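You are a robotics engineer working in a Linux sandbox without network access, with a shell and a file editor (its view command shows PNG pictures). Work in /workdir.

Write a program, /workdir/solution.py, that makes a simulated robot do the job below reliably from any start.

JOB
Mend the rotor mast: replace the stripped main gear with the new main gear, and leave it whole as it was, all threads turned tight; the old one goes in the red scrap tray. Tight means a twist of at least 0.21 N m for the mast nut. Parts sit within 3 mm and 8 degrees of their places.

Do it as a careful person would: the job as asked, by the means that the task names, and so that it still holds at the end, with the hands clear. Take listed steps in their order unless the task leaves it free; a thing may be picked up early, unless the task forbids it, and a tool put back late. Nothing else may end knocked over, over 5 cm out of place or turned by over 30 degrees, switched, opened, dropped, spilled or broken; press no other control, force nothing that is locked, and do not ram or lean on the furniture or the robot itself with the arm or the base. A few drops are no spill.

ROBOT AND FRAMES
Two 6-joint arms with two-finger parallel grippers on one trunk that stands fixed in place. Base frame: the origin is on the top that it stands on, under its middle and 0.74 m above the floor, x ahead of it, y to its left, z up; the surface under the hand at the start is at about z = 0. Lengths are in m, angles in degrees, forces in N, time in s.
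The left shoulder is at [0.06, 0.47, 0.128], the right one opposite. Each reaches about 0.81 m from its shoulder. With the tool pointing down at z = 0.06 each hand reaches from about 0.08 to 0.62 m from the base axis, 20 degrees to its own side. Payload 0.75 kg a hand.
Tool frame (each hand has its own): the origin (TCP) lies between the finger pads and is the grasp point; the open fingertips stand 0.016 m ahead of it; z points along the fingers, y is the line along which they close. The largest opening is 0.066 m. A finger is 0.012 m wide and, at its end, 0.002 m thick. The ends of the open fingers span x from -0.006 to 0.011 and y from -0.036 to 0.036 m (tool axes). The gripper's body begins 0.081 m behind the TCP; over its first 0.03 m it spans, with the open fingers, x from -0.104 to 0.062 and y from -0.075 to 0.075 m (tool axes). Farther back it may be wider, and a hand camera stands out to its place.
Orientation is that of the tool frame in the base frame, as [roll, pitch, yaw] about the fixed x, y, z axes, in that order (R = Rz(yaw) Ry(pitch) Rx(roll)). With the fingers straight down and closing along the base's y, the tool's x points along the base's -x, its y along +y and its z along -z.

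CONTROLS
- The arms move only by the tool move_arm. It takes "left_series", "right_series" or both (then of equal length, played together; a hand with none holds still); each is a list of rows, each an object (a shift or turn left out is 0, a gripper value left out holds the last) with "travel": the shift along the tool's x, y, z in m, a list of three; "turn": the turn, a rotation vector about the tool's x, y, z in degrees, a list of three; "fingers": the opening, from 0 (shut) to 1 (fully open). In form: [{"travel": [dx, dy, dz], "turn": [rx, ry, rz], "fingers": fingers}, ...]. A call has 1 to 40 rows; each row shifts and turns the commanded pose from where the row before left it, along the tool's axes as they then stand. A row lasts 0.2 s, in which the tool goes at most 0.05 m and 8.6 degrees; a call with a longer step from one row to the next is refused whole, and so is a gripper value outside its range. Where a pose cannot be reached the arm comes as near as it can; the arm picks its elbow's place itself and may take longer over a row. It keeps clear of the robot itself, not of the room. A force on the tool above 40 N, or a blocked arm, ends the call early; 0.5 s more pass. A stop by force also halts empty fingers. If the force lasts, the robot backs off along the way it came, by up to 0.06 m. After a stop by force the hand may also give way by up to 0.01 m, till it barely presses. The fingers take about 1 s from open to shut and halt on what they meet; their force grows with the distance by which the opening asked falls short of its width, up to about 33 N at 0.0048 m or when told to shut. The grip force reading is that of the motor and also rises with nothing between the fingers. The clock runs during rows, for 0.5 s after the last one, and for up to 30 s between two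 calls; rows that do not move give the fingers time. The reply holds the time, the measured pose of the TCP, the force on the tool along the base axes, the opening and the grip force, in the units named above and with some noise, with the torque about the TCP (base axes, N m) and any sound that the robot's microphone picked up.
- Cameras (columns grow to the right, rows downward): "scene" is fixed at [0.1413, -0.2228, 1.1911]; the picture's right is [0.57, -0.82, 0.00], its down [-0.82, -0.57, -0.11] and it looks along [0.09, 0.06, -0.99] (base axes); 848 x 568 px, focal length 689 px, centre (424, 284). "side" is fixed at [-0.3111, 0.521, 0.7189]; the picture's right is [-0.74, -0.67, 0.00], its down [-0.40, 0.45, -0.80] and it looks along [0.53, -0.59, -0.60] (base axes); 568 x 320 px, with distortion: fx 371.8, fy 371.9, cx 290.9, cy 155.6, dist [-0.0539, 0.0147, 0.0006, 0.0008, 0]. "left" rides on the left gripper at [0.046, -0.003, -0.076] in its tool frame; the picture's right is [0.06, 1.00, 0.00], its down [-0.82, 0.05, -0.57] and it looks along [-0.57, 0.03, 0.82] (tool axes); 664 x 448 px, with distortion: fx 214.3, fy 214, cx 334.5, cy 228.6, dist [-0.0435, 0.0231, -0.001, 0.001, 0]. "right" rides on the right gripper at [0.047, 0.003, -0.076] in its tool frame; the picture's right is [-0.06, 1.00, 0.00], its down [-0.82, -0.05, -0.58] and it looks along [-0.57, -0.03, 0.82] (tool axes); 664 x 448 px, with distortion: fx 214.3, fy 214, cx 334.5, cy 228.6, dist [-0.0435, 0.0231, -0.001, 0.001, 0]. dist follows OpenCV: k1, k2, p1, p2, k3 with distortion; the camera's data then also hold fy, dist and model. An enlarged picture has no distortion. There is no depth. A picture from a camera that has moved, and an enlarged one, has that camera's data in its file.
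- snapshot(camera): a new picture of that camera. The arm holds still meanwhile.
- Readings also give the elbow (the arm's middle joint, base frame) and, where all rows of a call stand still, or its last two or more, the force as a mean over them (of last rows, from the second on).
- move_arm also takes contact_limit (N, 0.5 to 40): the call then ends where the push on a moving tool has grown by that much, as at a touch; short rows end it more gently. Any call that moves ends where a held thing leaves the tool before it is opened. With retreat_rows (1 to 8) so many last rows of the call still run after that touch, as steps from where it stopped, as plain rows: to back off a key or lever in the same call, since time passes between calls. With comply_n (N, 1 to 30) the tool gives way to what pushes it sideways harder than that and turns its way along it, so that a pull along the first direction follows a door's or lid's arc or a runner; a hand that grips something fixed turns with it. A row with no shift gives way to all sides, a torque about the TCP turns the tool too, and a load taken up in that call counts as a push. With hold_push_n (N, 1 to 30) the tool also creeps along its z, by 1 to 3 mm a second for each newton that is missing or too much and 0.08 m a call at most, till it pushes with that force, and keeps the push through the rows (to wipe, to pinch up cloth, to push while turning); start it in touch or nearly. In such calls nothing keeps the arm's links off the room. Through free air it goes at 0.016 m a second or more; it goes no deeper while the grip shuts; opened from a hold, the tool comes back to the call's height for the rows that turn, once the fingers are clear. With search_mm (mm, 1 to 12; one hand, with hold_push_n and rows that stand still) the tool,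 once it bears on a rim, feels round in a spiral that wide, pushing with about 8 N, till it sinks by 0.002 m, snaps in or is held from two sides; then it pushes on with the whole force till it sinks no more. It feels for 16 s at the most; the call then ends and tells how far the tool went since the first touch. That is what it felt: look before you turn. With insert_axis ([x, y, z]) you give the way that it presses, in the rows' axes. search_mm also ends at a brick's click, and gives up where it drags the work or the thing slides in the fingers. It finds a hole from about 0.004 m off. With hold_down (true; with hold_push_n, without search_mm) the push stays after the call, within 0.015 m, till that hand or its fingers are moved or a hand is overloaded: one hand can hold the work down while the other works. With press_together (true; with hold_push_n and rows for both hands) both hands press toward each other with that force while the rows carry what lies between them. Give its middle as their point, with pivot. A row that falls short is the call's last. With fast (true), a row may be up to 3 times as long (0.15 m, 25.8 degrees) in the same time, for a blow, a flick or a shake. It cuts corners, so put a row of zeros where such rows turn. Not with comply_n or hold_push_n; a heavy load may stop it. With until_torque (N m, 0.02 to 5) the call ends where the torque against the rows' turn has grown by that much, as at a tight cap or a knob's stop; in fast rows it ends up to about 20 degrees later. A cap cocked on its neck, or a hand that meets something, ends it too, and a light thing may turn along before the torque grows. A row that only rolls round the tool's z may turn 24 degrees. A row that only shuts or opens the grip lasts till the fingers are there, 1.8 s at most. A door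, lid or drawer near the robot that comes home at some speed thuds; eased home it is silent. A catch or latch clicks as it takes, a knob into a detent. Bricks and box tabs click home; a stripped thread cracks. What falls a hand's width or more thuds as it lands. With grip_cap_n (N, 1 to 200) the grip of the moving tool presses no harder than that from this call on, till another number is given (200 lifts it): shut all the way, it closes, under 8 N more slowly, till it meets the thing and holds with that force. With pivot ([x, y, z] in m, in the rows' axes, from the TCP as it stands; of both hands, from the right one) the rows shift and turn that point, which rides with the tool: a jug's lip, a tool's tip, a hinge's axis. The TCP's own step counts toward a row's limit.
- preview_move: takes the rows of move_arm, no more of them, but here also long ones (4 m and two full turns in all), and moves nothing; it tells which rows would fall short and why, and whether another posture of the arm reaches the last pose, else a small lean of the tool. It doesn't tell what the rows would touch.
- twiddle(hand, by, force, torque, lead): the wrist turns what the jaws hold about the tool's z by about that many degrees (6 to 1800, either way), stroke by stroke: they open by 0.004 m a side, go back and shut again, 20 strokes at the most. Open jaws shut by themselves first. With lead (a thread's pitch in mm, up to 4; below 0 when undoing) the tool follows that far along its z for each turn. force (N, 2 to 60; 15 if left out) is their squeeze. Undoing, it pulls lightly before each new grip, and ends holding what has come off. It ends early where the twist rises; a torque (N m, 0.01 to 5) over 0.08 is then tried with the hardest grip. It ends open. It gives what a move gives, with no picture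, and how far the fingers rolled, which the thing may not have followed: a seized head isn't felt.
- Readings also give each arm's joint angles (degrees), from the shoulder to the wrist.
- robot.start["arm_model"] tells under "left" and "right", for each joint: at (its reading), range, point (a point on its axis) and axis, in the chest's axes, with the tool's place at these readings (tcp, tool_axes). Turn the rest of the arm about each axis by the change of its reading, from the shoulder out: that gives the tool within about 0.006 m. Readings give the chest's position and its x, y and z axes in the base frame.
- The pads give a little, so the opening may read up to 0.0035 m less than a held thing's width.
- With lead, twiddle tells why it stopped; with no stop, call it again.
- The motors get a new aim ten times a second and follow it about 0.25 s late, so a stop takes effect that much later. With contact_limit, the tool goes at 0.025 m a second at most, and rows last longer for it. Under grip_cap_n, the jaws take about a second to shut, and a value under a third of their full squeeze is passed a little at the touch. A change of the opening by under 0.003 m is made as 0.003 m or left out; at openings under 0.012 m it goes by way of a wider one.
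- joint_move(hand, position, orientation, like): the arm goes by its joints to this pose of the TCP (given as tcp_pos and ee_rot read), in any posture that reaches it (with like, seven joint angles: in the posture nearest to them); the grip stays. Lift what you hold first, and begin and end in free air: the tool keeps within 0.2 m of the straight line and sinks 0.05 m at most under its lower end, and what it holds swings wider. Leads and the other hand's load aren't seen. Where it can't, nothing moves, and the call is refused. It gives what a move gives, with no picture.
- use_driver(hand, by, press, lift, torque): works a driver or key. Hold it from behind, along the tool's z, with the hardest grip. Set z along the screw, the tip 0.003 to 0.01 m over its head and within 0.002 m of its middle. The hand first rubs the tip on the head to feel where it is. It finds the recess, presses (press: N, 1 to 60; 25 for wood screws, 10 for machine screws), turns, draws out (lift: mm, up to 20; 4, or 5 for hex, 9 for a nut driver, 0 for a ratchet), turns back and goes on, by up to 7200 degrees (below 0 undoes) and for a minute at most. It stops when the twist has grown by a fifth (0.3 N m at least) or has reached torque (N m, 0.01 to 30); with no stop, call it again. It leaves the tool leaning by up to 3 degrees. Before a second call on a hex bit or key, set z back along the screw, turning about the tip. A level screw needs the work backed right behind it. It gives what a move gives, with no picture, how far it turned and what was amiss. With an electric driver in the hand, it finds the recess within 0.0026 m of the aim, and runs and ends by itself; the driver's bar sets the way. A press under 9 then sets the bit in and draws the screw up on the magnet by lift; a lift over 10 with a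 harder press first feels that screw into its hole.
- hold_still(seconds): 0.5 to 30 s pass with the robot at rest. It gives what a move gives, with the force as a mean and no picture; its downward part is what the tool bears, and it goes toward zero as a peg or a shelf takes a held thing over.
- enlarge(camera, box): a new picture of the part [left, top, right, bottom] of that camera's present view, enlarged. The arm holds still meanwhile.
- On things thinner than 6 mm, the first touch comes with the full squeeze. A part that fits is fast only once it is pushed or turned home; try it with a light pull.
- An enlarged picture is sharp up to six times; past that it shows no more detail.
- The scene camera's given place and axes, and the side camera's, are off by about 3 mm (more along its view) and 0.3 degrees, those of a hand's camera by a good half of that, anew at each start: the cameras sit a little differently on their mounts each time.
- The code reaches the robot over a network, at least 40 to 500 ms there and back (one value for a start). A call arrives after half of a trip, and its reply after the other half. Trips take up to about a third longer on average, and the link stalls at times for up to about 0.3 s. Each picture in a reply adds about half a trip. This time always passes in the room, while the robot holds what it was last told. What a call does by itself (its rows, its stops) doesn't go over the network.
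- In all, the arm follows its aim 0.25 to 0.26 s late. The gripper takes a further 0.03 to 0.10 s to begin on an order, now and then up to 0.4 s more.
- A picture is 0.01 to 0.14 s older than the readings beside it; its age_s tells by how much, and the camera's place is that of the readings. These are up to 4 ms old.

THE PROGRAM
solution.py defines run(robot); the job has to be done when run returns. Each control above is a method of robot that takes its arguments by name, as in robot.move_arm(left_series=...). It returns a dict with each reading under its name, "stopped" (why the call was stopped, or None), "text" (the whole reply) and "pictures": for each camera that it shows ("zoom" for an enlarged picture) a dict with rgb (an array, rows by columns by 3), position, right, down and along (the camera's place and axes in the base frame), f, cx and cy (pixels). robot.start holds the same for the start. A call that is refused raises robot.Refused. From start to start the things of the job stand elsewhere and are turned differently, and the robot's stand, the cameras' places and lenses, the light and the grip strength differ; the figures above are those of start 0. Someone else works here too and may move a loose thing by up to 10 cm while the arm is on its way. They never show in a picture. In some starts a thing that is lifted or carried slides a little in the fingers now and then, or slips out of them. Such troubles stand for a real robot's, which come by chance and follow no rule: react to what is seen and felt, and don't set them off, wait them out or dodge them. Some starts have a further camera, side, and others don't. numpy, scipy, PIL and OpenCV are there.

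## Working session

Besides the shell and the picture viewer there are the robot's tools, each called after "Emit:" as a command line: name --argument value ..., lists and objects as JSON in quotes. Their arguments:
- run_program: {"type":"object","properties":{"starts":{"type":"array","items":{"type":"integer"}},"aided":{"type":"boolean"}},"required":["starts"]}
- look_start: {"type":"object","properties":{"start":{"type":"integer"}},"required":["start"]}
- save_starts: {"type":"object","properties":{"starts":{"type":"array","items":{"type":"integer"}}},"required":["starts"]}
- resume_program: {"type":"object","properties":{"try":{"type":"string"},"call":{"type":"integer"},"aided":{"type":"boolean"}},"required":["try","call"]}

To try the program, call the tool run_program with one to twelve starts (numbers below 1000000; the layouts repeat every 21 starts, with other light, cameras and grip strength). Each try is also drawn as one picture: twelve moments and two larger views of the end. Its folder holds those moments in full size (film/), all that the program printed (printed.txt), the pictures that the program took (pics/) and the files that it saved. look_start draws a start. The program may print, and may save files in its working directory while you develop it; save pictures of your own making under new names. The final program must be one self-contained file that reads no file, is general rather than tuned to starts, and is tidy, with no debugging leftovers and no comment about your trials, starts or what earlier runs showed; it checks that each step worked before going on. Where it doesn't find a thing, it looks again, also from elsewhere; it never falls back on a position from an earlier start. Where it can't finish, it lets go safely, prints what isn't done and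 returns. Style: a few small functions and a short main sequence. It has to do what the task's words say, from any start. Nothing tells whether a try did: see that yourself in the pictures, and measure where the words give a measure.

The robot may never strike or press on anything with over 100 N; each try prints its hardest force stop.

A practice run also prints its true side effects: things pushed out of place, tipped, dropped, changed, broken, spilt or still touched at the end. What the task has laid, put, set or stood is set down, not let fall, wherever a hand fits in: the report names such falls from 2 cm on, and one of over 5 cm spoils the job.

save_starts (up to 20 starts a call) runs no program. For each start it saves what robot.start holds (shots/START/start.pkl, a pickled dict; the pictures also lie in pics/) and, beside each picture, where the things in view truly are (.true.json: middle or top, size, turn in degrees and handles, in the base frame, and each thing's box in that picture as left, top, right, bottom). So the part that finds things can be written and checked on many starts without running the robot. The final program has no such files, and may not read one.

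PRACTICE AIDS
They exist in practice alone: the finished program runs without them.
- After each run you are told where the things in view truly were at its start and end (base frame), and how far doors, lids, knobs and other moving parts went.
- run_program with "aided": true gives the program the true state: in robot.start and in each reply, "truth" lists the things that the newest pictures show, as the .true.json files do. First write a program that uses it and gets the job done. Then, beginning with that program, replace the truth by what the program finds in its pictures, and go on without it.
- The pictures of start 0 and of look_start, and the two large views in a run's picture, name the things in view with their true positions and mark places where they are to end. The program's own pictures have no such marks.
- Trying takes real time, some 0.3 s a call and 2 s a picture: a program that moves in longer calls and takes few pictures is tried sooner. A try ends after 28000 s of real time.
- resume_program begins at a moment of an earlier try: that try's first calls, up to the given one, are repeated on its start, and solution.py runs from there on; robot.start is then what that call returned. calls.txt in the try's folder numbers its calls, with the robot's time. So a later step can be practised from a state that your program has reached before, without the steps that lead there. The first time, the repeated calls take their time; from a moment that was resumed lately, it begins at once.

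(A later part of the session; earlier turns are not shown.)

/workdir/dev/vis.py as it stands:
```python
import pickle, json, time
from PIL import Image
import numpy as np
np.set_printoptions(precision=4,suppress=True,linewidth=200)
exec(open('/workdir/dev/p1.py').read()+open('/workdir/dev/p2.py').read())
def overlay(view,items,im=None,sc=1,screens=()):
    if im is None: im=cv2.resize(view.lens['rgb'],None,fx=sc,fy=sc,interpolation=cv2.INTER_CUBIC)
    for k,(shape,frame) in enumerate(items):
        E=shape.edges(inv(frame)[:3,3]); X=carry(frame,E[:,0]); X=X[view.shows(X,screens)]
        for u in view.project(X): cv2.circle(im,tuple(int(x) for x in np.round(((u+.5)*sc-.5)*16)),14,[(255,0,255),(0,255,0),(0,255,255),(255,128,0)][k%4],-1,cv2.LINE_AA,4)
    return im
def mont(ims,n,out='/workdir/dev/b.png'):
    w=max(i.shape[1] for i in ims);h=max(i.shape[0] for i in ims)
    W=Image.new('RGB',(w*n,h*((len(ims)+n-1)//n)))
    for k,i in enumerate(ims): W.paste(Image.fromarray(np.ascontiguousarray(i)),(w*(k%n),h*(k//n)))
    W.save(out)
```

```bash
cd /workdir/dev; cat p1.py p2.py
```

```text
"""Replace the stripped main gear of the rotor mast by the new one.

All places are in the board's frame: its origin lies on the table under the middle of the stand's nest,
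y runs along the board away from the tray, and z is up. The hands read their own pose only roughly, so
each picture first tells where the hand is over the board, and then where the thing in question is.
"""
from copy import copy

import cv2
import numpy as np
from numpy.linalg import inv, norm
from scipy.spatial.transform import Rotation


class Trouble(Exception):
    """A step did not come out as it should."""


# ---------------------------------------------------------------- poses

def pose(x=0.0, y=0.0, z=0.0, yaw=0.0, pitch=0.0, roll=0.0):
    """A rigid transform, with its angles in degrees."""
    result = np.eye(4)
    for turn in np.diag(np.radians([roll, pitch, yaw])):
        result[:3, :3] = cv2.Rodrigues(turn)[0] @ result[:3, :3]
    result[:3, 3] = x, y, z
    return result


def shifted(start, change):
    """The pose shifted by change[:3] and turned about its own origin by change[3:] (radians)."""
    result = start.copy()
    result[:3, :3] = cv2.Rodrigues(np.asarray(change[3:], float))[0] @ start[:3, :3]
    result[:3, 3] += change[:3]
    return result


def gap(start, end):
    """The change that takes one pose to the other."""
    turn = Rotation.from_matrix(end[:3, :3] @ start[:3, :3].T).as_rotvec()
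    return np.r_[end[:3, 3] - start[:3, 3], turn]


def carry(frame, points):
    return points @ frame[:3, :3].T + frame[:3, 3]


def yaw_of(frame):
    return np.degrees(np.arctan2(frame[1, 0], frame[0, 0]))


def lean_of(frame):
    return np.degrees(np.arccos(np.clip(frame[2, 2], -1, 1)))


def wrap(angle, period=360):
    return (angle + period / 2) % period - period / 2


def spread(shift, turn):
    """The covariance of a pose that is unsure by so many metres and degrees."""
    return np.diag(np.r_[np.broadcast_to(shift, 3), np.radians(np.broadcast_to(turn, 3))] ** 2)


# ---------------------------------------------------------------- shapes
# An edge is an array of pairs: a point on it, and a second point just beside it along the edge.

def line(start, end, spacing=0.002):
    start, way = np.array(start, float), np.subtract(end, start)
    count = max(2, int(norm(way) / spacing))
    points = start + np.outer((np.arange(count) + 0.5) / count, way)
    return np.stack([points, points + 1e-4 * way / norm(way)], 1)


def ring(radius, z, x=0.0, y=0.0):
    count = int(np.clip(radius * 3000, 16, 64))
    angle = np.linspace(0, 2 * np.pi, count, endpoint=False)[:, None] + [0, 1e-4 / radius]
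    return np.stack([x + radius * np.cos(angle), y + radius * np.sin(angle), z + 0 * angle], 2)


def rectangle(x0, x1, y0, y1, z, spacing=0.003):
    corners = [(x0, y0, z), (x1, y0, z), (x1, y1, z), (x0, y1, z)]
    return np.vstack([line(corners[k - 1], corners[k], spacing) for k in range(4)])


class Box:
    """A solid that shows its top edges and hides what is behind it."""

    def __init__(self, x0, x1, y0, y1, z0, z1, frame=np.eye(4)):
        self.low, self.high, self.frame = np.array([x0, y0, z0]), np.array([x1, y1, z1]), frame

    def outline(self, eye):
        return rectangle(self.low[0], self.high[0], self.low[1], self.high[1], self.high[2])

    def passage(self, eye, rays):
        """Where each ray enters and leaves, as shares of its length."""
        ends = (np.array([self.low + 3e-4, self.high - 3e-4])[:, None] - eye) / rays
        return ends.min(0).max(1), ends.max(0).min(1)


class Cylinder(Box):
    def __init__(self, radius, z0, z1, frame=np.eye(4)):
        super().__init__(-radius, radius, -radius, radius, z0 + 5e-4, z1 - 5e-4, frame)  # less the chamfers
        self.radius = radius

    def outline(self, eye):
        z0, z1, distance = self.low[2], self.high[2], norm(eye[:2])
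        edges = [ring(self.radius, z0), ring(self.radius, z1)]
        if distance > 1.2 * self.radius:
            for angle in np.arctan2(eye[1], eye[0]) + np.arccos(self.radius / distance) * np.array([-1, 1]):
                x, y = self.radius * np.cos(angle), self.radius * np.sin(angle)
                edges.append(line((x, y, z0), (x, y, z1)))
        return np.vstack(edges)

    def passage(self, eye, rays):
        enter, leave = super().passage(eye, rays)
        a, b = (rays[:, :2] ** 2).sum(1), rays[:, :2] @ eye[:2]
        root = np.sqrt(np.maximum(b * b - a * (eye[:2] @ eye[:2] - (self.radius - 3e-4) ** 2), 0))
        return np.maximum(enter, (-b - root) / a), np.minimum(leave, (-b + root) / a)


class Shape:
    """Solids, the lines drawn on them, and spots that have the colour which tint() scores."""

    def __init__(self, solids=(), marks=(), tint=None, spots=None):
        self.solids, self.marks, self.tint, self.spots = list(solids), list(marks), tint, spots

    def __add__(self, other):
        return Shape(self.solids + other.solids, self.marks + other.marks)

    def at(self, frame):
        solids = [copy(solid) for solid in self.solids]
        for solid in solids:
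            solid.frame = frame @ solid.frame
        return Shape(solids, [carry(frame, mark) for mark in self.marks])

    def edges(self, eye):
        """The edges that face an eye at that place."""
        edges = np.vstack(self.marks + [carry(solid.frame, solid.outline(carry(inv(solid.frame), eye)))
                                        for solid in self.solids])
        return edges[~self.hides(eye, edges[:, 0])]

    def hides(self, eye, points):
        hidden = np.zeros(len(points), bool)
        for solid in self.solids:
            back = inv(solid.frame)
            origin = carry(back, eye)
            enter, leave = solid.passage(origin, carry(back, points) - origin + 1e-9)
            hidden |= np.maximum(enter, 0) < np.minimum(leave, 1)
        return hidden


# ---------------------------------------------------------------- pictures

def sample(image, pixels):
    pixels = np.clip(pixels, -9, 9999).astype(np.float32)
    return cv2.remap(image, pixels, None, cv2.INTER_LINEAR, borderMode=cv2.BORDER_REPLICATE)


class View:
    """A picture, less what lies within the given outlines (points in the camera's frame)."""

    def __init__(self, picture, outlines=()):
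        self.lens = picture
        self.image = cv2.GaussianBlur(picture['rgb'].astype(np.float32), (0, 0), 0.8)
        self.clear = np.pad(np.ones_like(self.image[3:-3, 3:-3, 0]), 3)
        for outline in outlines:
            cv2.fillPoly(self.clear, [np.rint(self.project(outline)).astype(np.int32)], 0)

    def project(self, points):
        lens, depth = self.lens, np.maximum(points[..., 2], 1e-3)
        x, y = points[..., 0] / depth, points[..., 1] / depth
        if 'dist' in lens:
            k1, k2, p1, p2, k3 = lens['dist']
            r = x * x + y * y
            gain = 1 + k1 * r + k2 * r ** 2 + k3 * r ** 3
            x, y = (x * gain + 2 * p1 * x * y + p2 * (r + 2 * x * x),
                    y * gain + 2 * p2 * x * y + p1 * (r + 2 * y * y))
        return np.stack([lens['cx'] + lens['f'] * x, lens['cy'] + lens.get('fy', lens['f']) * y], -1) - 0.5

    def shows(self, points, screens=()):
        """Which of the points (camera frame) are in the picture and not behind one of the screens."""
        seen = (points[:, 2] > 0.02) & (sample(self.clear, self.project(points[None]))[0] > 0.9)
        for shape, frame in screens:
            back = inv(frame)
            seen &= ~shape.hides(back[:3, 3], carry(back, points))
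        return seen

    def match(self, edges, reach):
        """For each edge point: the normal, how far along it the picture has an edge, and how clearly."""
        pixels = self.project(edges)
        along = pixels[:, 1] - pixels[:, 0]
        along /= norm(along, axis=1, keepdims=True) + 1e-12
        normal = along[:, ::-1] * [-1, 1]
        steps = np.arange(-reach - 2, reach + 2.1, 0.5)
        across = pixels[:, :1] + steps[:, None] * normal[:, None]
        profile = sum(sample(self.image, across + side * along[:, None]) for side in (-1.5, 0, 1.5)) / 3
        slope = 2 * norm(np.gradient(profile, axis=1), axis=2)
        before, here, after = slope[:, :-2], slope[:, 1:-1], slope[:, 2:]
        steps = steps[1:-1]
        peak = (here >= before) & (here > after) & (here > 4) & (abs(steps) <= reach)
        merit = peak * np.sqrt(np.minimum(here, 40)) * np.exp(-(steps / reach) ** 2)
        best = np.arange(len(edges)), merit.argmax(1)
        fine = (before - after)[best] / np.minimum((before - 2 * here + after)[best], -1e-6) / 4
        return normal, steps[best[1]] + fine * peak[best], peak[best] * np.minimum(here[best] / 12, 1)


def camera_of(picture):
    """The camera's pose in the base frame, as the picture gives it."""
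    result = pose(*picture['position'])
    result[:3, :3] = Rotation.from_matrix(np.c_[picture['right'], picture['down'], picture['along']]).as_matrix()
    return result


def refine(views, shape, seen, doubt, screens, guess, reaches):
    """Adjust guess till the shape, at seen(guess) in the camera's frame, lies on the pictures' edges.

    doubt is the covariance of guess about zero. Returns the new guess, its covariance, and the share of
    the shape's edges that the pictures bear out.
    """
    known = inv(doubt)
    for reach in reaches:
        frame = seen(guess)
        edges = shape.edges(inv(frame)[:3, 3])
        shown = [(view, edges[view.shows(carry(frame, edges[:, 0]), screens)]) for view in views]
        shown = [(view, edges) for view, edges in shown if len(edges) > 8]
        if not shown:
            return guess, doubt, 0.0
        for _ in range(2):
            frame, nudged = seen(guess), [seen(guess + 1e-5 * unit) for unit in np.eye(len(guess))]
            rows = []
            for view, edges in shown:
                normal, offset, clarity = view.match(carry(frame, edges), reach)
                pixels = view.project(np.array([carry(other, edges[:, 0]) for other in [frame] + nudged]))
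                rows.append(np.c_[((pixels[1:] - pixels[0]) * normal).sum(2).T / 1e-5, offset, clarity])
            rows = np.vstack(rows)
            slopes, offset, clarity = rows[:, :-2], rows[:, -2], rows[:, -1]
            step = np.zeros(len(guess))
            for scale in reach / np.array([2, 3, 4, 4]):
                weight = clarity / (1 + ((offset - slopes @ step) / scale) ** 2) ** 2 / max(scale, 1.5) ** 2
                sureness = slopes.T @ (slopes * weight[:, None]) + known
                step = np.linalg.solve(sureness, slopes.T @ (weight * offset) - known @ guess)
            guess = guess + step
    return guess, inv(sureness), np.mean(clarity * np.exp(-((offset - slopes @ step) / 1.3) ** 2))


def fit(views, shape, seen, doubt, screens=(), starts=6):
    """The best of several refinements, which begin in the first view at guesses drawn from the doubt."""
    guesses = np.random.default_rng(0).multivariate_normal(np.zeros(len(doubt)), doubt, starts)
    guesses[0] = 0
    results = [refine(views[:1], shape, seen, doubt, screens, guess, (12, 6, 3) if index % 2 else (5, 3))
               for index, guess in enumerate(guesses)]
    results.sort(key=lambda result: -result[2])
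    reaches = [(2.5,)] if len(views) == 1 else [(4, 2.5), (9, 4, 2.5), (6, 2.5)]
    return max((refine(views, shape, seen, doubt, screens, result[0], reach) for result, reach in zip(results, reaches)),
               key=lambda result: result[2])


def search(view, camera, shape, around, radius, cell, yaws=(0,)):
    """The upright pose within radius of around at which the shape suits the view best, and its score."""
    edges = shape.edges(carry(inv(around), camera[:3, 3]))
    edges = edges[abs(edges[:, 1, 2] - edges[:, 0, 2]) < 1e-6]
    margin, span = int(norm(edges[:, 0, :2], axis=1).max() / cell) + 2, 2 * int(radius / cell) + 1
    steps = (np.arange(span + 2 * margin) - span // 2 - margin) * cell
    grid = np.stack(np.meshgrid(steps, steps, [0.0], indexing='ij'), -1)[:, :, 0] + around[:3, 3]
    tints, grains = {}, {}
    for level in set(np.r_[edges[:, 0, 2], shape.spots[:, 2]].round(5)):
        pixels = view.project(carry(inv(camera), grid + [0, 0, level]))
        top, clear = cv2.GaussianBlur(sample(view.image, pixels), (0, 0), 0.7), sample(view.clear, pixels)
        grain = ((np.gradient(top, axis=1) - 1j * np.gradient(top, axis=0)) ** 2).sum(2)
        tints[level], grains[level] = clear * shape.tint(top), clear * grain / (abs(grain) + 60)

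    def layers(maps, points):
        for (i, j), z in zip(np.rint(points[:, :2] / cell).astype(int) + margin, points[:, 2].round(5)):
            yield maps[z][i:i + span, j:j + span]

    best = -1.0, around
    for yaw in yaw_of(around) + np.array(yaws):
        turned = carry(pose(yaw=yaw), edges)
        along = (turned[:, 1] - turned[:, 0]) @ [1e4, -1e4j, 0]
        lines = sum(layer * way ** 2 for layer, way in zip(layers(grains, turned[:, 0]), along)).real
        colour = sum(layers(tints, carry(pose(yaw=yaw), shape.spots)))
        score = lines / len(edges) * colour / len(shape.spots)
        i, j = np.unravel_index(score.argmax(), score.shape)
        if score[i, j] > best[0]:
            best = score[i, j], pose(*grid[i + margin, j + margin], yaw)
    return best[1], best[0]


# ---------------------------------------------------------------- what the things look like

def hue(weights, least, width=0.08):
    """Scores pixels from 0 to 1 by how far a mix of their colour shares exceeds least."""
    return lambda rgb: np.clip((rgb @ weights / (rgb.max(-1) + 10) - least) / width, 0, 1)


def dark(rgb):
    return np.clip((90 - rgb.max(-1)) / 30, 0, 1)


def pale(rgb):
    return np.clip((rgb.min(-1) / (rgb.max(-1) + 10) - 0.65) / 0.1, 0, 1)


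def gear_shape(tint):
    holes = [ring(0.0045, 0.010, y=y) for y in (-0.028, 0.028)]
    ribs = [carry(pose(yaw=yaw), line((0.02, 0, 0.0105), (0.046, 0, 0.0105), 0.004)) for yaw in range(0, 360, 60)]
    return Shape([Cylinder(0.0542, 0, 0.010), Cylinder(0.016, 0.010, 0.028)],
                 holes + ribs + [ring(0.048, 0.0105), ring(0.0062, 0.028)], tint, ring(0.04, 0.010)[::4, 0])


def head_shape():
    solids = [Cylinder(0.016, 0, 0.029)]
    for yaw in (0, 180):
        solids += [Cylinder(0.010, 0.0205, 0.0505, pose(z=0.0145, yaw=yaw, roll=90)),
                   Box(-0.0094, 0.0094, 0.050, 0.0764, 0.004, 0.0228, pose(yaw=yaw))]
    return Shape(solids, [], dark, line((0, -0.06, 0.023), (0, 0.06, 0.023), 0.008)[:, 0])


def swashplate_shape():
    links = [Cylinder(0.0018, 0.0257, 0.0335, pose(z=0.006, yaw=yaw, pitch=90)) for yaw in (-60, 60, 180)]
    return Shape([Cylinder(0.0258, 0, 0.012), Cylinder(0.018, 0.012, 0.020), Cylinder(0.0095, 0.020, 0.036)] + links,
                 [], hue([-1, 0, 1], 0.4), ring(0.022, 0.012)[::4, 0])


def board_shape():
    cleats = [Box(0.0512, 0.0605, -0.048, 0.048, 0.010, 0.019, pose(yaw=yaw)) for yaw in (0, 180)]
    cleats += [Box(-0.04, 0.04, 0.0612, 0.0705, 0.010, 0.019, pose(yaw=yaw)) for yaw in (0, 180)]
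    spots = np.vstack([line((0.13, -0.33, 0.010), (0.13, 0.33, 0.010), 0.04),
                       line((-0.03, 0.10, 0.010), (-0.03, 0.33, 0.010), 0.04)])[:, 0]
    return Shape(cleats, [rectangle(-0.069, 0.179, -0.354, 0.354, 0.0102, 0.006)], hue([-1, 0, 1], 0.0), spots)


def stand_shape():
    pins = [Cylinder(0.0029, 0.036, 0.046, pose(y=y)) for y in (-0.028, 0.028)]
    return Shape([Cylinder(0.0328, 0.0325, 0.0365), Cylinder(0.005, 0.036, 0.155), Cylinder(0.004, 0.155, 0.165)]
                 + pins).at(pose(z=0.010))


def fingers_shape(width):
    marks = []
    for side in (-1, 1):
        y = side * width / 2
        marks += [line((-0.0013, y, 0.016), (0.0083, y, 0.016), 0.0012),
                  line((-0.0013, y, 0.016), (-0.0073, y, -0.019)),
                  line((0.0083, y + side * 0.0027, 0.016), (0.0154, y + side * 0.0117, -0.014))]
    return Shape([], marks)


def finger_outlines(width):
    """What each finger hides from the hand's camera, in the tool's frame."""
    outline = np.array([(-0.002, -0.0005, 0.017), (0.0095, -0.0005, 0.017), (0.0095, 0.004, 0.017),
                        (0.017, 0.013, -0.014), (0.021, 0.046, -0.03), (0.024, 0.07, -0.05),
                        (-0.02, 0.07, -0.07), (-0.017, -0.0005, -0.07)]) + [0, width / 2, 0]
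    return outline, outline * [1, -1, 1]


RED = hue([1, -1, 0], 0.4)
BOARD = board_shape()
STAND = stand_shape()
TRAY = Shape([], [rectangle(-0.075, 0.075, -0.075, 0.075, 0.025, 0.005)], RED,
             rectangle(-0.05, 0.05, -0.05, 0.05, 0.004, 0.025)[:, 0])
NUT = Shape([Cylinder(0.016, 0, 0.014)], [ring(0.0044, 0.014)], hue([0.5, 0.5, -1], 0.4), ring(0.011, 0.014)[::3, 0])
HEAD = head_shape()
SWASHPLATE = swashplate_shape()
BLOCK = Shape([Cylinder(0.0148, 0, 0.028)], [ring(0.0105, 0.028), ring(0.0062, 0.028)], RED,
              ring(0.0127, 0.028)[::3, 0])
OLD_GEAR = gear_shape(hue([0.5, 0.5, -1], 0.15))
NEW_GEAR = gear_shape(pale)
```

```bash
cd /workdir/dev; cat p3.py
```

```text
# ---------------------------------------------------------------- the arms

JOINTS = [0, 1, 3, 4, 5, 6]


def tool_pose(x, y, z, heading, tilt=0.0):
    """The fingers point down and lean by tilt toward heading, where the camera looks too."""
    return pose(x, y, z, heading, 180 - tilt)


class Arm:
    """Moves a tool to true poses in the board's frame, through the play and the false readings of the joints."""

    def __init__(self, robot, side):
        self.robot, self.side, self.model = robot, side, robot.start['arm_model'][side]
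        self.note(robot.start)
        self.command = self.felt
        self.board = pose()
        self.play = np.radians([0.22, 1.05, 0.55, 0.25, 0.25, 0.25])
        self.faults = np.zeros(9)  # by how much the six joint readings and the board's place are off
        self.doubt = np.diag(np.r_[np.radians([1.0, 1.0, 1.5, 2.0, 2.0, 2.5]), 0.005, 0.005, 0.004] ** 2)

    def note(self, reply):
        self.felt = pose(*reply[self.side + '_tcp_pos'], *reply[self.side + '_ee_rot'][::-1])
        self.angles = np.radians(reply[self.side + '_joint angles'])[JOINTS]
        self.width, self.twist = reply[self.side + '_width'], -reply[self.side + '_moment'][2]
        self.chest = pose(*reply['chest position'])

    def kinematics(self, angles):
        """The tool's pose at these joint angles, and how each of the nine faults moves it there."""
        frame, lines = self.chest, []
        for joint, angle in zip(JOINTS, angles):
            axis, point = np.array(self.model['axis'][joint]), np.array(self.model['point'][joint])
            lines.append((frame[:3, :3] @ axis, carry(frame, point)))
            turn = axis * (angle - np.radians(self.model['at'][joint]))
            frame = frame @ shifted(pose(*point), np.r_[0, 0, 0, turn]) @ pose(*-point)
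        tool = pose(*self.model['tcp'])
        tool[:3, :3] = np.transpose(self.model['tool_axes'])
        tool = frame @ tool
        effects = [np.r_[np.cross(axis, tool[:3, 3] - point), axis] for axis, point in lines]
        return tool, np.c_[np.transpose(effects), np.eye(6, 3)]

    def posture(self, felt, angles):
        """The joint angles near the given ones that read as this pose, and the effects of the faults there."""
        for _ in range(4):
            tool, effects = self.kinematics(angles)
            angles = angles + np.linalg.lstsq(effects[:, :6], gap(tool, felt), rcond=1e-3)[0]
        return angles, effects

    def tool(self, change=0.0):
        """Where the tool truly is."""
        return inv(self.board) @ shifted(self.felt, self.posture(self.felt, self.angles)[1] @ self.faults + change)

    def send(self, rows, **options):
        """Play the rows; tells whether they ran to their end."""
        for first in range(0, len(rows), 40):
            reply = self.robot.move_arm(**{self.side + '_series': rows[first:first + 40]}, **options)
            self.note(reply)
            if reply['stopped']:
                self.command = self.felt
                return False
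        return True

    def follow(self, aims, **options):
        rows = []
        for aim in aims:
            start, change = self.command, gap(self.command, aim)
            count = int(max(norm(change[:3]) / 0.048, np.degrees(norm(change[3:])) / 8.4)) + 1
            for share in np.arange(1, count + 1) / count:
                before, self.command = self.command, shifted(start, share * change)
                step = gap(pose(), inv(before) @ self.command)
                rows.append({'travel': step[:3].tolist(), 'turn': np.degrees(step[3:]).tolist()})
        return self.send(rows, **options)

    def glide(self, goal, pace=0.03, free=True, **options):
        """One straight move, in which each joint is led by its play. A free move teaches how the arm follows."""
        start = self.tool()
        change = gap(start, goal)
        count = int(max(norm(change[:3]) / pace, np.degrees(norm(change[3:])) / 6)) + 1
        angles, effects = self.posture(self.felt, self.angles)
        aims, ways = [], np.zeros(6)
        for share in np.arange(1, count + 1) / count:
            before = angles
            for _ in range(2):
                felt = shifted(self.board @ shifted(start, share * change), -effects @ self.faults)
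                angles, effects = self.posture(felt, angles)
            ways += (np.sign(angles - before) - ways) * np.minimum(abs(angles - before) / np.radians(0.1), 1)
            aims.append(shifted(felt, effects[:, :6] @ (ways * self.play)))
        if not self.follow(aims + [aims[-1], aims[-1], felt] * free, **options):
            return False
        if free:
            excess = np.linalg.lstsq(effects[:, :6], gap(felt, self.felt), rcond=1e-3)[0]
            self.command = shifted(self.command, effects[:, :6] @ (excess - np.clip(excess, -0.01, 0.01) / 2))
            self.play = np.clip(self.play - 0.1 * np.clip(excess, -0.01, 0.01) * ways, 0.001, 0.03)
        return True

    def move(self, goal, within=0.006, pace=0.03):
        """Go through free air, till the tool is within that distance sideways and twice that in height."""
        for _ in range(5):
            if not self.glide(goal, pace):
                raise Trouble(f'the {self.side} arm was stopped on its way')
            miss = gap(goal, self.tool())
            if max(norm(miss[:2]), abs(miss[2]) / 2, norm(miss[3:]) * 0.06) < within:
                return
        if norm(miss[:3]) > within + 0.005:
            raise Trouble(f'the {self.side} arm does not reach its goal')

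    def ceiling(self, goal):
        """The greatest height to which the arm can raise the tool over this pose."""
        shoulder, elbow, wrist = np.array(self.model['point'])[[1, 3, 5]]
        span = norm(elbow - shoulder) + norm(wrist - elbow) - 0.008
        way = carry(inv(self.chest) @ self.board @ goal, np.array([0, 0, -norm(self.model['tcp'] - wrist)])) - shoulder
        return goal[2, 3] - way[2] + np.sqrt(max(span ** 2 - way[:2] @ way[:2], 0))

    def ease(self):
        """Stop pressing on anything."""
        self.follow([self.felt])

    def roll(self, angle, step=23.0, **options):
        count = int(abs(angle) / step) + 1
        self.command = self.command @ pose(yaw=angle)
        return self.send([{'turn': [0, 0, angle / count]}] * count, **options)

    def fingers(self, width, force=200):
        self.send([{'fingers': min(width / 0.066, 1.0)}], grip_cap_n=force)


class Hand(Arm):
    """An arm with its camera, and the part that it holds."""

    def __init__(self, robot, side):
        super().__init__(robot, side)
        self.eye = None  # the camera's pose in the tool's frame
        self.part = self.hold = None  # the held part, and its pose in the tool's frame

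    def view(self, picture):
        return View(picture, [carry(inv(self.eye), outline) for outline in finger_outlines(self.width)])

    def snapshot(self):
        return self.view(self.robot.snapshot(camera=self.side)['pictures'][self.side])

    def enlarge(self, view, point, radius):
        """An enlarged view of a ball about a point in the camera's frame."""
        size = np.array(view.clear.shape[::-1])
        half = size * np.clip(view.lens['f'] * radius / norm(point) / size[1], 1 / 12, 1 / 3)
        middle = np.clip(view.project(point), half, size - half)
        box = [int(value) for value in np.r_[middle - half, middle + half]]
        return self.view(self.robot.enlarge(camera=self.side, box=box)['pictures']['zoom'])

    def calibrate(self):
        """Learn from the sight of the fingers where the camera sits."""
        self.fingers(0.045)
        picture = self.robot.snapshot(camera=self.side)['pictures'][self.side]
        self.eye = inv(self.felt) @ camera_of(picture)
        close = self.enlarge(View(picture), inv(self.eye)[:3, 3], 0.04)
        change, _, support = fit([View(picture), View(close.lens)], fingers_shape(self.width),
                                 lambda change: inv(shifted(self.eye, change)), spread(0.002, 0.05), starts=10)
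        if support > 0.5:
            self.eye = shifted(self.eye, change)

    def screens(self):
        return [(self.part.shape, inv(self.eye) @ self.hold)] if self.part else []

    def locate(self, views, landmarks):
        """Correct the idea of where the tool is by the sight of known things; tells whether they were seen."""
        effects = self.posture(self.felt, self.angles)[1]
        tool = self.board @ self.tool()
        doubt = self.doubt + np.diag(np.r_[np.radians([0.07] * 3 + [0.15] * 3), [0.0003] * 3] ** 2)
        before = effects @ doubt @ effects.T
        starts = int(np.clip(np.degrees(np.trace(before[3:, 3:]) ** 0.5) * 10, 3, 40))
        change, after, support = fit(views, landmarks, lambda change: inv(shifted(tool, change) @ self.eye) @ self.board,
                                     before, self.screens(), starts)
        if support > 0.35:
            gain = doubt @ effects.T @ inv(before)
            self.faults, self.doubt = self.faults + gain @ change, doubt - gain @ (before - after) @ gain.T
        return support > 0.35

    def camera(self):
        return self.tool() @ self.eye

    def check_hold(self, view):
        """Measure how the part sits between the fingers; raises if it is not there."""
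        part = self.part
        close = self.enlarge(view, carry(inv(self.eye) @ self.hold, np.array([0, 0, 0.01])), part.radius + 0.015)
        change, _, support = fit([view, close], part.shape, lambda change: inv(self.eye) @ shifted(self.hold, change),
                                 spread([0.003, 0.001, 0.003], [1, 3, 3]), starts=12)
        if support < 0.25 or abs(self.width - part.width) > 0.004:
            raise Trouble(f'the {part.name} is not between the fingers')
        self.hold = shifted(self.hold, change)

    def lower(self, place):
        """Lower the held part straight to the place till it bears on something; returns how far above it is then."""
        goal = place @ inv(self.hold)
        start = self.tool()[2, 3] - goal[2, 3]
        for level in np.r_[np.linspace(start, -0.004, int(start / 0.01) + 2)[1:], -0.007, -0.010, -0.013]:
            going = self.glide(pose(z=level) @ goal, 0.005, free=False)
            height = self.tool()[2, 3] - goal[2, 3]
            if not going or height - level > (0.0025 if level < -0.003 else 0.005):
                break
        return height

    def lift(self, height):
        """Rise straight up to that height."""
        start = self.tool()
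        rise = min(height, self.ceiling(start)) - start[2, 3]
        if rise > 0.003:
            for level in np.linspace(0, rise, int(rise / 0.04) + 2)[1:]:
                self.glide(pose(z=level) @ start, 0.01, free=False)

    def release(self):
        self.ease()
        self.fingers(self.part.width + 0.02)
        self.part = None
```

```bash
cd /workdir/dev; cat p4.py hooks.py
```

```text
# ---------------------------------------------------------------- the bench

BOARD_TOP = 0.010
MAST_TOP = 0.175
CLEAR = 0.225  # a tool at this height passes over the mast with any part


class Thing:
    """seat: the height of its place on the mast; pad: how high the fingers take it; width: the grip's reading;
    period: the turn after which it looks the same; tilt: the lean that keeps the palm off the mast."""

    def __init__(self, name, shape, radius, period, seat=0.0, pad=0.0, width=0.0, tilt=0.0):
        self.name, self.shape, self.radius, self.period = name, shape, radius, period
        self.seat, self.pad, self.width, self.tilt = seat, pad, width, tilt
        self.place = pose(z=seat)

    def grasp(self, heading, tilt=0.0):
        """The tool's pose that has the part between the pads."""
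        upright = tool_pose(0, 0, self.pad, heading - yaw_of(self.place), tilt)
        return self.place @ upright @ pose(0 if self.shape is NUT else -0.003, 0, -0.010)


class Bench:
    """The two hands, and what is known of the things on the board."""

    def __init__(self, robot):
        self.robot, self.left, self.right = robot, Hand(robot, 'left'), Hand(robot, 'right')
        self.nut = Thing('mast nut', NUT, 0.016, 0, 0.167, 0.0095, 0.0304)
        self.head = Thing('rotor head', HEAD, 0.03, 180, 0.138, 0.010, 0.0313)
        self.swashplate = Thing('swashplate', SWASHPLATE, 0.035, 120, 0.102, 0.028, 0.0182)
        self.block = Thing('bearing block', BLOCK, 0.02, 0, 0.074, 0.018, 0.029)
        self.old_gear = Thing('stripped gear', OLD_GEAR, 0.056, 180, 0.046, 0.021, 0.0313, 32)
        self.new_gear = Thing('new gear', NEW_GEAR, 0.056, 180, 0.046, 0.021, 0.0313, 32)
        self.tray = Thing('scrap tray', TRAY, 0.1, 90)
        self.stack = [self.old_gear, self.block, self.swashplate, self.head, self.nut]
        self.loose = [self.new_gear, self.tray]

    def landmarks(self, without=None):
        return sum((part.shape.at(pose(z=part.place[2, 3], yaw=yaw_of(part.place)))
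                    for part in self.stack if part is not without), BOARD + STAND)

    def look(self, hand, without=None):
        view = hand.snapshot()
        hand.locate([view], self.landmarks(without))
        return view


def rest(hand):
    """Take the hand up and aside, out of the way of the other hand and of the scene camera."""
    hand.lift(CLEAR)
    side = 1 if hand.side == 'left' else -1
    hand.move(inv(hand.board) @ tool_pose(0.28, side * 0.45, 0.28, 0), 0.02)


def travel(hand, goal, within=0.004):
    """Go to the goal from above, and over the mast where the way leads past it."""
    start = hand.tool()
    way = np.linspace(start[:2, 3], goal[:2, 3], 20)
    if norm(way[-1] - way[0]) > 0.03 or np.degrees(norm(gap(start, goal)[3:])) > 20:
        height = max(start[2, 3], goal[2, 3]) if norm(way, axis=1).min() > 0.17 else max(CLEAR, goal[2, 3])
        hand.lift(height)
        hand.move(pose(z=min(height, hand.ceiling(goal)) - goal[2, 3]) @ goal, 0.01)
    hand.move(goal, within)


def spot(views, camera, thing, around, radius, screens=()):
    """Seek a thing within radius of around and note its place; tells whether it was seen."""
    yaws = np.arange(-thing.period / 2, thing.period / 2, 4) if thing.period else [0]
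    rough, score = search(views[0], camera, thing.shape, around, radius, max(0.001, radius / 130), yaws)
    lean = 4 if thing.radius > 0.05 else 0.5
    change, _, support = fit(views, thing.shape, lambda change: inv(camera) @ shifted(rough, change),
                             spread([0.002, 0.002, 0.0005 * lean], [lean, lean, 4 if thing.period else 0.01]), screens)
    if score > 0.15 and support > 0.35:
        thing.place = shifted(rough, change)
        return True
    return False


def gauge(views, camera, part, screens):
    """Measure the height and turn of a part on the mast; tells whether it was seen."""
    rough = pose(z=part.place[2, 3], yaw=yaw_of(part.place))
    change, _, support = fit(views, part.shape, lambda change: inv(camera) @ shifted(rough, change),
                             spread([0.001, 0.001, 0.003], [0.3, 0.3, 10 if part.period else 0.01]), screens, 12)
    if support > 0.35:
        part.place = shifted(rough, change)
    return support > 0.35


def survey(bench):
    """Find the board and the loose things with the scene camera, and let each hand get its bearings."""
    for hand in (bench.left, bench.right):
        rest(hand)
        hand.calibrate()
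    picture = bench.robot.snapshot(camera='scene')['pictures']['scene']
    view, camera = View(picture), camera_of(picture)
    rough = search(view, camera, BOARD, pose(0.35), 0.35, 0.005, range(-180, 180, 2))[0]
    change, _, support = fit([view], BOARD, lambda change: inv(camera) @ shifted(rough, change),
                             spread([0.006, 0.006, 1e-4], [0.01, 0.01, 1]))
    if support < 0.5:
        raise Trouble('the board was not found')
    bench.left.board = bench.right.board = shifted(rough, change)
    for thing in bench.loose:
        spot([view], inv(bench.left.board) @ camera, thing, pose(0.05, 0, BOARD_TOP), 0.45)
    for x, y, z in (0.05, -0.1, 0.25), (0, -0.02, 0.24):
        travel(bench.right, tool_pose(x, y, z, 90))
        bench.look(bench.right)


def sight(bench, hand, thing, radius):
    """Look for a thing near its last place."""
    views = [bench.look(hand, thing)]
    camera = hand.camera()
    if thing.radius < 0.02:
        views.append(hand.enlarge(views[0], carry(inv(camera) @ thing.place, np.array([0, 0, 0.01])), 0.04))
    screens = [(bench.landmarks(thing), inv(camera))]
    if thing in bench.stack:
        return gauge(views, camera, thing, screens)
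    return spot(views, camera, thing, pose(*thing.place[:2, 3], BOARD_TOP, yaw_of(thing.place)), radius, screens)


def pick(bench, hand, part, heading, tilt=0.0):
    hand.fingers(part.width + 0.02)
    for rise, radius in (0.08, 0.12), (0.03, 0.01):
        travel(hand, pose(z=min(rise, CLEAR - part.place[2, 3] - part.pad)) @ part.grasp(heading, tilt))
        if not sight(bench, hand, part, 0.005 if part in bench.stack else radius):
            raise Trouble(f'the {part.name} was not found')
    hand.move(pose(z=0.008) @ part.grasp(heading, tilt), 0.0015, 0.01)
    hand.move(part.grasp(heading, tilt), 0.001, 0.005)
    hand.fingers(0, 25)
    hand.part, hand.hold = part, inv(part.grasp(heading, tilt)) @ part.place
    hand.lift(CLEAR if part in bench.stack else 0.09)
    (bench.stack if part in bench.stack else bench.loose).remove(part)
    hand.check_hold(hand.snapshot())


def set_down(bench, hand, place):
    part = hand.part
    travel(hand, pose(z=0.05) @ place @ inv(hand.hold))
    hand.check_hold(bench.look(hand))
    hand.move(pose(z=0.008) @ place @ inv(hand.hold), 0.002, 0.015)
    hand.lower(place)
    hand.release()
    part.place = place
    bench.loose.append(part)
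    hand.lift(0.1)


def thread_on(bench, hand, seat):
    """Slide the held part down the mast."""
    part = hand.part
    travel(hand, pose(z=MAST_TOP + 0.025 - seat[2, 3]) @ seat @ inv(hand.hold))
    hand.check_hold(bench.look(hand))
    hand.move(pose(z=MAST_TOP + 0.006 - seat[2, 3]) @ seat @ inv(hand.hold), 0.0008, 0.01)
    height = hand.lower(seat)
    part.place = pose(z=height) @ seat
    return height


def put_on(bench, hand, yaw=0.0):
    part = hand.part
    if thread_on(bench, hand, pose(z=part.seat, yaw=yaw)) > 0.004:
        raise Trouble(f'the {part.name} does not go down the mast')
    hand.release()
    bench.stack.append(part)
    hand.lift(hand.tool()[2, 3] + 0.03)
    sight(bench, hand, part, 0.004)
    hand.lift(CLEAR)


def grip_nut(bench, hand, wrist, force):
    """Take the nut on the mast with the wrist wound to that angle."""
    nut = bench.nut
    hand.fingers(0.046)
    hand.roll(wrist - np.degrees(hand.angles[5]))
    sight(bench, hand, nut, 0.004)
    hand.move(tool_pose(*nut.place[:2, 3], nut.place[2, 3] + 0.0195, yaw_of(hand.tool()) + 180), 0.001)
    hand.fingers(0, force)


def unscrew(bench):
    hand, nut = bench.right, bench.nut
    travel(hand, pose(z=0.025) @ nut.grasp(90))
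    sight(bench, hand, nut, 0.004)
    hand.move(nut.grasp(90), 0.0015, 0.01)
    for stroke in range(7):
        grip_nut(bench, hand, 165, 15 if stroke else 200)
        hand.roll(-330)
    hand.fingers(0.046)
    hand.roll(330 / 2)


def park(bench, part, x, y, yaw):
    pick(bench, bench.right, part, 90)
    set_down(bench, bench.right, pose(x, y, BOARD_TOP, yaw))


def scrap(bench):
    hand = bench.right
    travel(hand, tool_pose(*bench.tray.place[:2, 3], 0.15, 62))
    sight(bench, hand, bench.tray, 0.12)
    pick(bench, hand, bench.old_gear, 62, 32)
    set_down(bench, hand, pose(*bench.tray.place[:2, 3], 0.014, -10))
    rest(hand)


def fit_gear(bench):
    hand, gear = bench.left, bench.new_gear
    travel(hand, tool_pose(0.05, 0.3, 0.22, -90))
    bench.look(hand)
    travel(hand, pose(z=0.12) @ gear.grasp(-60))
    sight(bench, hand, gear, 0.12)
    gear.place = gear.place @ pose(yaw=wrap(yaw_of(gear.place), 180) - yaw_of(gear.place))
    pick(bench, hand, gear, -60 + yaw_of(gear.place) / 2)
    set_down(bench, hand, pose(0.07, 0.2, BOARD_TOP))
    for z in (0.18, 0.10):
        travel(hand, pose(z=z) @ tool_pose(0, 0, 0.04, -69, 32))
        bench.look(hand)
    pick(bench, hand, gear, -69, 32)
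    put_on(bench, hand)
    rest(hand)


def refit(bench, part):
    pick(bench, bench.right, part, 90 + yaw_of(part.place))
    put_on(bench, bench.right)


def screw_on(bench):
    hand, nut = bench.right, bench.nut
    pick(bench, hand, nut, 90 + yaw_of(nut.place))
    thread_on(bench, hand, pose(z=0.174))


STEPS = [
    ('find the work', survey),
    ('unscrew the nut', unscrew),
    ('take off the nut', lambda bench: park(bench, bench.nut, 0.135, -0.2, 0)),
    ('take off the head', lambda bench: park(bench, bench.head, 0.13, -0.07, 0)),
    ('take off the swashplate', lambda bench: park(bench, bench.swashplate, 0.04, -0.125, -90)),
    ('take off the block', lambda bench: park(bench, bench.block, -0.04, -0.125, -90)),
    ('scrap the old gear', scrap),
    ('fit the new gear', fit_gear),
    ('refit the block', lambda bench: refit(bench, bench.block)),
    ('refit the swashplate', lambda bench: refit(bench, bench.swashplate)),
    ('refit the head', lambda bench: refit(bench, bench.head)),
    ('screw on the nut', screw_on),
]


def run(robot):
    bench = Bench(robot)
    for name, step in STEPS:
        step(bench)


# ---- dev hooks
import pickle, os, time, traceback
np.set_printoptions(precision=4, suppress=True, linewidth=220)
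NAMES = {'stripped gear': 'stripped main gear', 'new gear': 'main gear'}
HALF = {'mast nut': .007, 'rotor head': .0145, 'swashplate': .018, 'bearing block': .014, 'stripped gear': .014, 'new gear': .014, 'scrap tray': .0125}
say = print
LOG = open('log.txt', 'w', buffering=1)
def print(*a): say(*a, file=LOG)
class Spy:
    def __init__(s, robot): s.r = robot; s.n = 0; s.truth = {}; s.start = robot.start; s.Refused = robot.Refused; s.last = robot.start if 'left_tcp_pos' in robot.start else None; s.k = 0
    def __getattr__(s, name):
        def call(**k):
            t = time.time(); r = getattr(s.r, name)(**k); s.n += 1
            a = TIMES.setdefault(name, [0, 0.0, 0]); a[0] += 1; a[1] += time.time() - t; a[2] += len(k.get('left_series', k.get('right_series', [])))
            if 'left_tcp_pos' in r: s.last = r
            if r.get('truth') is not None:
                tr = r['truth']; tr = tr['things'] if isinstance(tr, dict) else tr
                s.truth.update({t['name']: dict(t, n=s.n) for t in tr})
            odd = [l for l in r['text'].split('\n') if name in ('move_arm', 'hold_still') and not l.startswith(('t:', 'left_', 'right_', 'chest')) and 'joints allow' not in l and l.strip()]
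            if r.get('stopped') or odd: print(f'[{s.n}] !!', r.get('stopped'), ' | '.join(odd)[:260])
            return r
        return call
SPY = BENCH = None; TIMES = {}
def D(A): return f"{(A[:3,3]*1000).round(1)} y{yaw_of(A):.1f} l{lean_of(A):.1f}"
def vs_truth(name, A):
    t = SPY.truth.get(NAMES.get(name, name))
    if not t or t['n'] < SPY.n - 2: return ''
    B = pose(*SITE) if SITE else BENCH.right.board
    c = carry(B @ A, np.array([-.004 * (name == 'swashplate'), 0, HALF[name]]))
    return f" |est-true {((c - t['centre'])*1000).round(1)} ty{t['yaw']+90:.1f} tt{t['tilt']}"
SITE = None
LASTFIT = []
_fit, _search = fit, search
def fit(views, shape, seen, doubt, screens=(), starts=6):
    r = _fit(views, shape, seen, doubt, screens, starts); LASTFIT[:] = [r[2], r[0]]
    SPY.k += 1
    if PICS:
        from PIL import Image
        view, frame = views[-1], seen(r[0]); im = view.lens['rgb'].copy()
        X = carry(frame, shape.edges(inv(frame)[:3, 3])[:, 0])
        for u in view.project(X[view.shows(X, screens)]): cv2.circle(im, tuple(int(x) for x in np.round(u * 16)), 12, (255, 0, 255), -1, cv2.LINE_AA, 4)
        Image.fromarray(im).save(f'f{SPY.n:04d}_{SPY.k}.jpg', quality=88)
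    return r
def search(*a, **k):
    r = _search(*a, **k); search.score = r[1]; return r
def wrapm(cls, name, after):
    f = getattr(cls, name)
    def g(self, *a, **k):
        n0 = SPY.n; t0 = self.tool()
        try: r = f(self, *a, **k)
        except Trouble as e: after(self, 'TROUBLE', n0, t0, *a, **k); raise
        after(self, r, n0, t0, *a, **k); return r
    setattr(cls, name, g)
def F(h): return SPY.last[h.side + '_wrist_force'] if SPY.last else ''
def E(e): return f"{(e[:3]*1000).round(1)} {np.degrees(e[3:]).round(1)}"
wrapm(Hand, 'locate', lambda h, r, n0, t0, *a: print(f'[{SPY.n}] look {r} s{LASTFIT[0]:.2f} shift {E(gap(t0, h.tool()))} at {(h.tool()[:3,3]*1000).round()}'))
wrapm(Hand, 'check_hold', lambda h, r, n0, t0, *a: print(f'[{SPY.n}] hold {r or ""} {h.part.name} s{LASTFIT[0]:.2f} w{h.width} d {E(LASTFIT[1])} part {D(h.tool() @ h.hold)}' + vs_truth(h.part.name, h.tool() @ h.hold)))
wrapm(Hand, 'calibrate', lambda h, r, n0, t0: print(f'[{SPY.n}] calibrate s{LASTFIT[0]:.2f} {E(LASTFIT[1])} eye {(h.eye[:3,3]*1000).round(1)}'))
wrapm(Hand, 'lower', lambda h, r, n0, t0, p: print(f'[{SPY.n}] lower x{SPY.n-n0} {r*1000:.1f} part {D(h.tool() @ h.hold)} F{F(h)}'))
wrapm(Arm, 'move', lambda h, r, n0, t0, g, *a, **k: VERBOSE and print(f'[{SPY.n}]   move {r or ""} x{SPY.n-n0} to {(g[:3,3]*1000).round()} err {E(gap(g, h.tool()))} play {np.degrees(h.play).round(2)}'))
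wrapm(Arm, 'glide', lambda h, r, n0, t0, g, *a, **k: VERBOSE > 1 and print(f'[{SPY.n}]     glide to {(g[:3,3]*1000).round()} err {E(gap(g, h.tool()))} F{F(h)}'))
wrapm(Arm, 'roll', lambda h, r, n0, t0, *a, **k: print(f'[{SPY.n}] roll {a} {r} q6 {np.degrees(h.angles[5]):.1f} tw {h.twist} at {(h.tool()[:3,3]*1000).round(1)} w{h.width} F{F(h)}'))
_spot = spot
def spot(views, camera, thing, *a, **k):
    old = thing.place; r = _spot(views, camera, thing, *a, **k)
    print(f'[{SPY.n}] spot {thing.name} {r} c{search.score:.2f} s{LASTFIT[0]:.2f} {D(thing.place)}' + vs_truth(thing.name, thing.place)); return r
_gauge = gauge
def gauge(views, camera, thing, *a, **k):
    r = _gauge(views, camera, thing, *a, **k)
    print(f'[{SPY.n}] gauge {thing.name} {r} s{LASTFIT[0]:.2f} {D(thing.place)}' + vs_truth(thing.name, thing.place)); return r
def things(b): return {k: v for k, v in vars(b).items() if isinstance(v, Thing)}
def save(b, i):
    key = {id(v): k for k, v in things(b).items()}
    st = dict(n=SPY.n, site=SITE, places={k: v.place for k, v in things(b).items()}, lists={k: [key[id(t)] for t in v] for k, v in vars(b).items() if isinstance(v, list)},
              hands={s: {k: (key.get(id(v)) if k == 'part' else v) for k, v in vars(getattr(b, s)).items() if k != 'robot'} for s in ('left', 'right')})
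    pickle.dump(st, open(f'state{i}.pkl', 'wb')); print(f'==== step {i} at call {SPY.n} ({time.time()-T0:.0f} s, cpu {time.process_time():.0f})', {k: (v[0], round(v[1]), v[2]) for k, v in TIMES.items()})
def run(robot):
    global SPY, BENCH, SITE, T0
    T0 = time.time(); SPY = Spy(robot); first = 0
    if RESUME:
        st = pickle.load(open(f'/workdir/runs/{RESUME[0]}/state{RESUME[1]}.pkl', 'rb')); first = RESUME[1]
        SPY.start = dict(pickle.load(open(f'/workdir/runs/{RESUME[0]}/start.pk', 'rb'))); SPY.n = st['n']; SITE = st['site']
    pickle.dump(dict(SPY.start), open('start.pk', 'wb'))
    b = BENCH = Bench(SPY)
    if RESUME:
        for k, v in st['places'].items(): getattr(b, k).place = v
        for k, v in st['lists'].items(): setattr(b, k, [getattr(b, t) for t in v])
        for s, v in st['hands'].items():
            h = getattr(b, s); vars(h).update(v); h.part = h.part and getattr(b, h.part)
    elif 'truth' in robot.start:
        tr = robot.start['truth']; tr = tr['things'] if isinstance(tr, dict) else tr
        SITE = [t['centre'][:2] for t in tr if t['name'] == 'mast stand'][0]
    try:
        for i, (name, step) in enumerate(STEPS):
            if first <= i < LAST:
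                save(b, i); print('====', name); step(b)
        save(b, min(LAST, len(STEPS)))
        extra(b)
    except Exception as e: traceback.print_exc(file=LOG); say('FAILED', repr(e), 'at call', SPY.n)
def extra(b): pass
RESUME, LAST, VERBOSE, PICS = None, 99, 0, True
```

```bash
cd /workdir; cat dev/k7.py; ls runs; ls runs/020*; tail -40 solution.py
```

```text
from vis import *
DATA=pickle.load(open('k5.pkl','rb'))
for j in range(6):
  print('joint',j)
  for (s,side),(tags,d,q,tau,E) in DATA.items():
    dq=np.diff(q,axis=0,prepend=q[:1]); last=dq.copy()
    for i in range(1,len(q)):
        if tags[i].startswith('hold'): dq[i]+=dq[i-1]
    mv=np.char.startswith(tags,'move'); n=np.array([int(t[4:]) if t.startswith('move') else 1 for t in tags])
    m=(abs(dq[:,j])>.4)&(tags!='go')&(tags!='start')
    load=abs(E[:,2,1]); w=np.sign(dq[:,j]); half=(np.arange(len(q))>len(q)//2)*1.
    X=np.c_[half,1-half,w*half,w*(1-half),w*mv,dq[:,j]*mv/n,dq[:,j]][m]; c=np.linalg.lstsq(X,d[m,j],rcond=None)[0]
    print('  ',s,side[0],'lever',load[half>0].mean().round(2),load[half==0].mean().round(2),'centre',c[:2].round(2),'band',c[2:4].round(2),'early',c[4].round(2),'vel',c[5].round(3),'prop',c[6].round(3),'rms',np.std(d[m,j]-X@c).round(2),m.sum())
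002_start0
003_start0
004_start1
005_start1
006_start1
006_start4
007_start1
008_start1
009_start1
010_start1
011_start1
012_start1
013_start1
014_start1
015_start1
016_start1
017_start1
018_start1
019_start1
019_start4
019_start9
020_start1
020_start4
020_start9
runs/020_start1:
calls.txt
film
film.png
log.pkl
log.txt
pics
printed.txt
solution.py
start.pk
state0.pkl

runs/020_start4:
calls.txt
film
film.png
log.pkl
log.txt
pics
printed.txt
solution.py
start.pk
state0.pkl

runs/020_start9:
calls.txt
film
film.png
log.pkl
log.txt
pics
printed.txt
solution.py
start.pk
state0.pkl
    T0 = time.time(); SPY = Spy(robot); first = 0
    if RESUME:
        st = pickle.load(open(f'/workdir/runs/{RESUME[0]}/state{RESUME[1]}.pkl', 'rb')); first = RESUME[1]
        SPY.start = dict(pickle.load(open(f'/workdir/runs/{RESUME[0]}/start.pk', 'rb'))); SPY.n = st['n']; SITE = st['site']
    pickle.dump(dict(SPY.start), open('start.pk', 'wb'))
    b = BENCH = Bench(SPY)
    if RESUME:
        for k, v in st['places'].items(): getattr(b, k).place = v
        for k, v in st['lists'].items(): setattr(b, k, [getattr(b, t) for t in v])
        for s, v in st['hands'].items():
            h = getattr(b, s); vars(h).update(v); h.part = h.part and getattr(b, h.part)
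    elif 'truth' in robot.start:
        tr = robot.start['truth']; tr = tr['things'] if isinstance(tr, dict) else tr
        SITE = [t['centre'][:2] for t in tr if t['name'] == 'mast stand'][0]
    try:
        for i, (name, step) in enumerate(STEPS):
            if first <= i < LAST:
                save(b, i); print('====', name); step(b)
        save(b, min(LAST, len(STEPS)))
        extra(b)
    except Exception as e: traceback.print_exc(file=LOG); say('FAILED', repr(e), 'at call', SPY.n)
def extra(b): pass
RESUME, LAST, VERBOSE, PICS = None, 99, 0, True
def extra(b):
    rng=np.random.default_rng(1); log=[]
    for h,poses in((b.left,[tool_pose(.477,.053,.2,-45,32),tool_pose(.33,.2,.12,-60)]),(b.right,[tool_pose(.42,-.22,.2,60),tool_pose(.25,-.35,.12,60)])):
        def rec(tag): log.append((h.side,tag,h.command.copy(),h.felt.copy(),h.angles.copy(),np.r_[SPY.last[h.side+'_wrist_force'],SPY.last[h.side+'_moment']],SPY.last['t']))
        rec('start')
        for P in poses:
            h.follow([shifted(h.command,gap(h.command,P)*s) for s in np.linspace(0,1,10)[1:]]); rec('go')
            for i in range(24):
                T=shifted(P,np.r_[rng.normal(0,[.008,.008,.025]),rng.normal(0,.02,3)])
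                n=[1,3,6][i%3]
                h.follow([shifted(h.command,gap(h.command,T)*s) for s in np.linspace(0,1,n+1)[1:]]); rec(f'move{n}')
                if i%2: h.note(SPY.hold_still(seconds=.5)); rec('hold')
                if i%8==7: h.note(SPY.hold_still(seconds=3)); rec('hold3')
        h.follow([pose(z=.15)@h.command])
        if h.side=='left': h.follow([tool_pose(.28,.45,.28,0)])
    pickle.dump(log,open('log.pkl','wb'))
LAST=0
```

```bash
cd /workdir; cat runs/017_start1/log.txt | cut -c1-220 | head -150; cat runs/018*/log.txt | cut -c1-220 | head -120
```

```text
cat: runs/017_start1/log.txt: No such file or directory
cat: 'runs/018*/log.txt': No such file or directory
```

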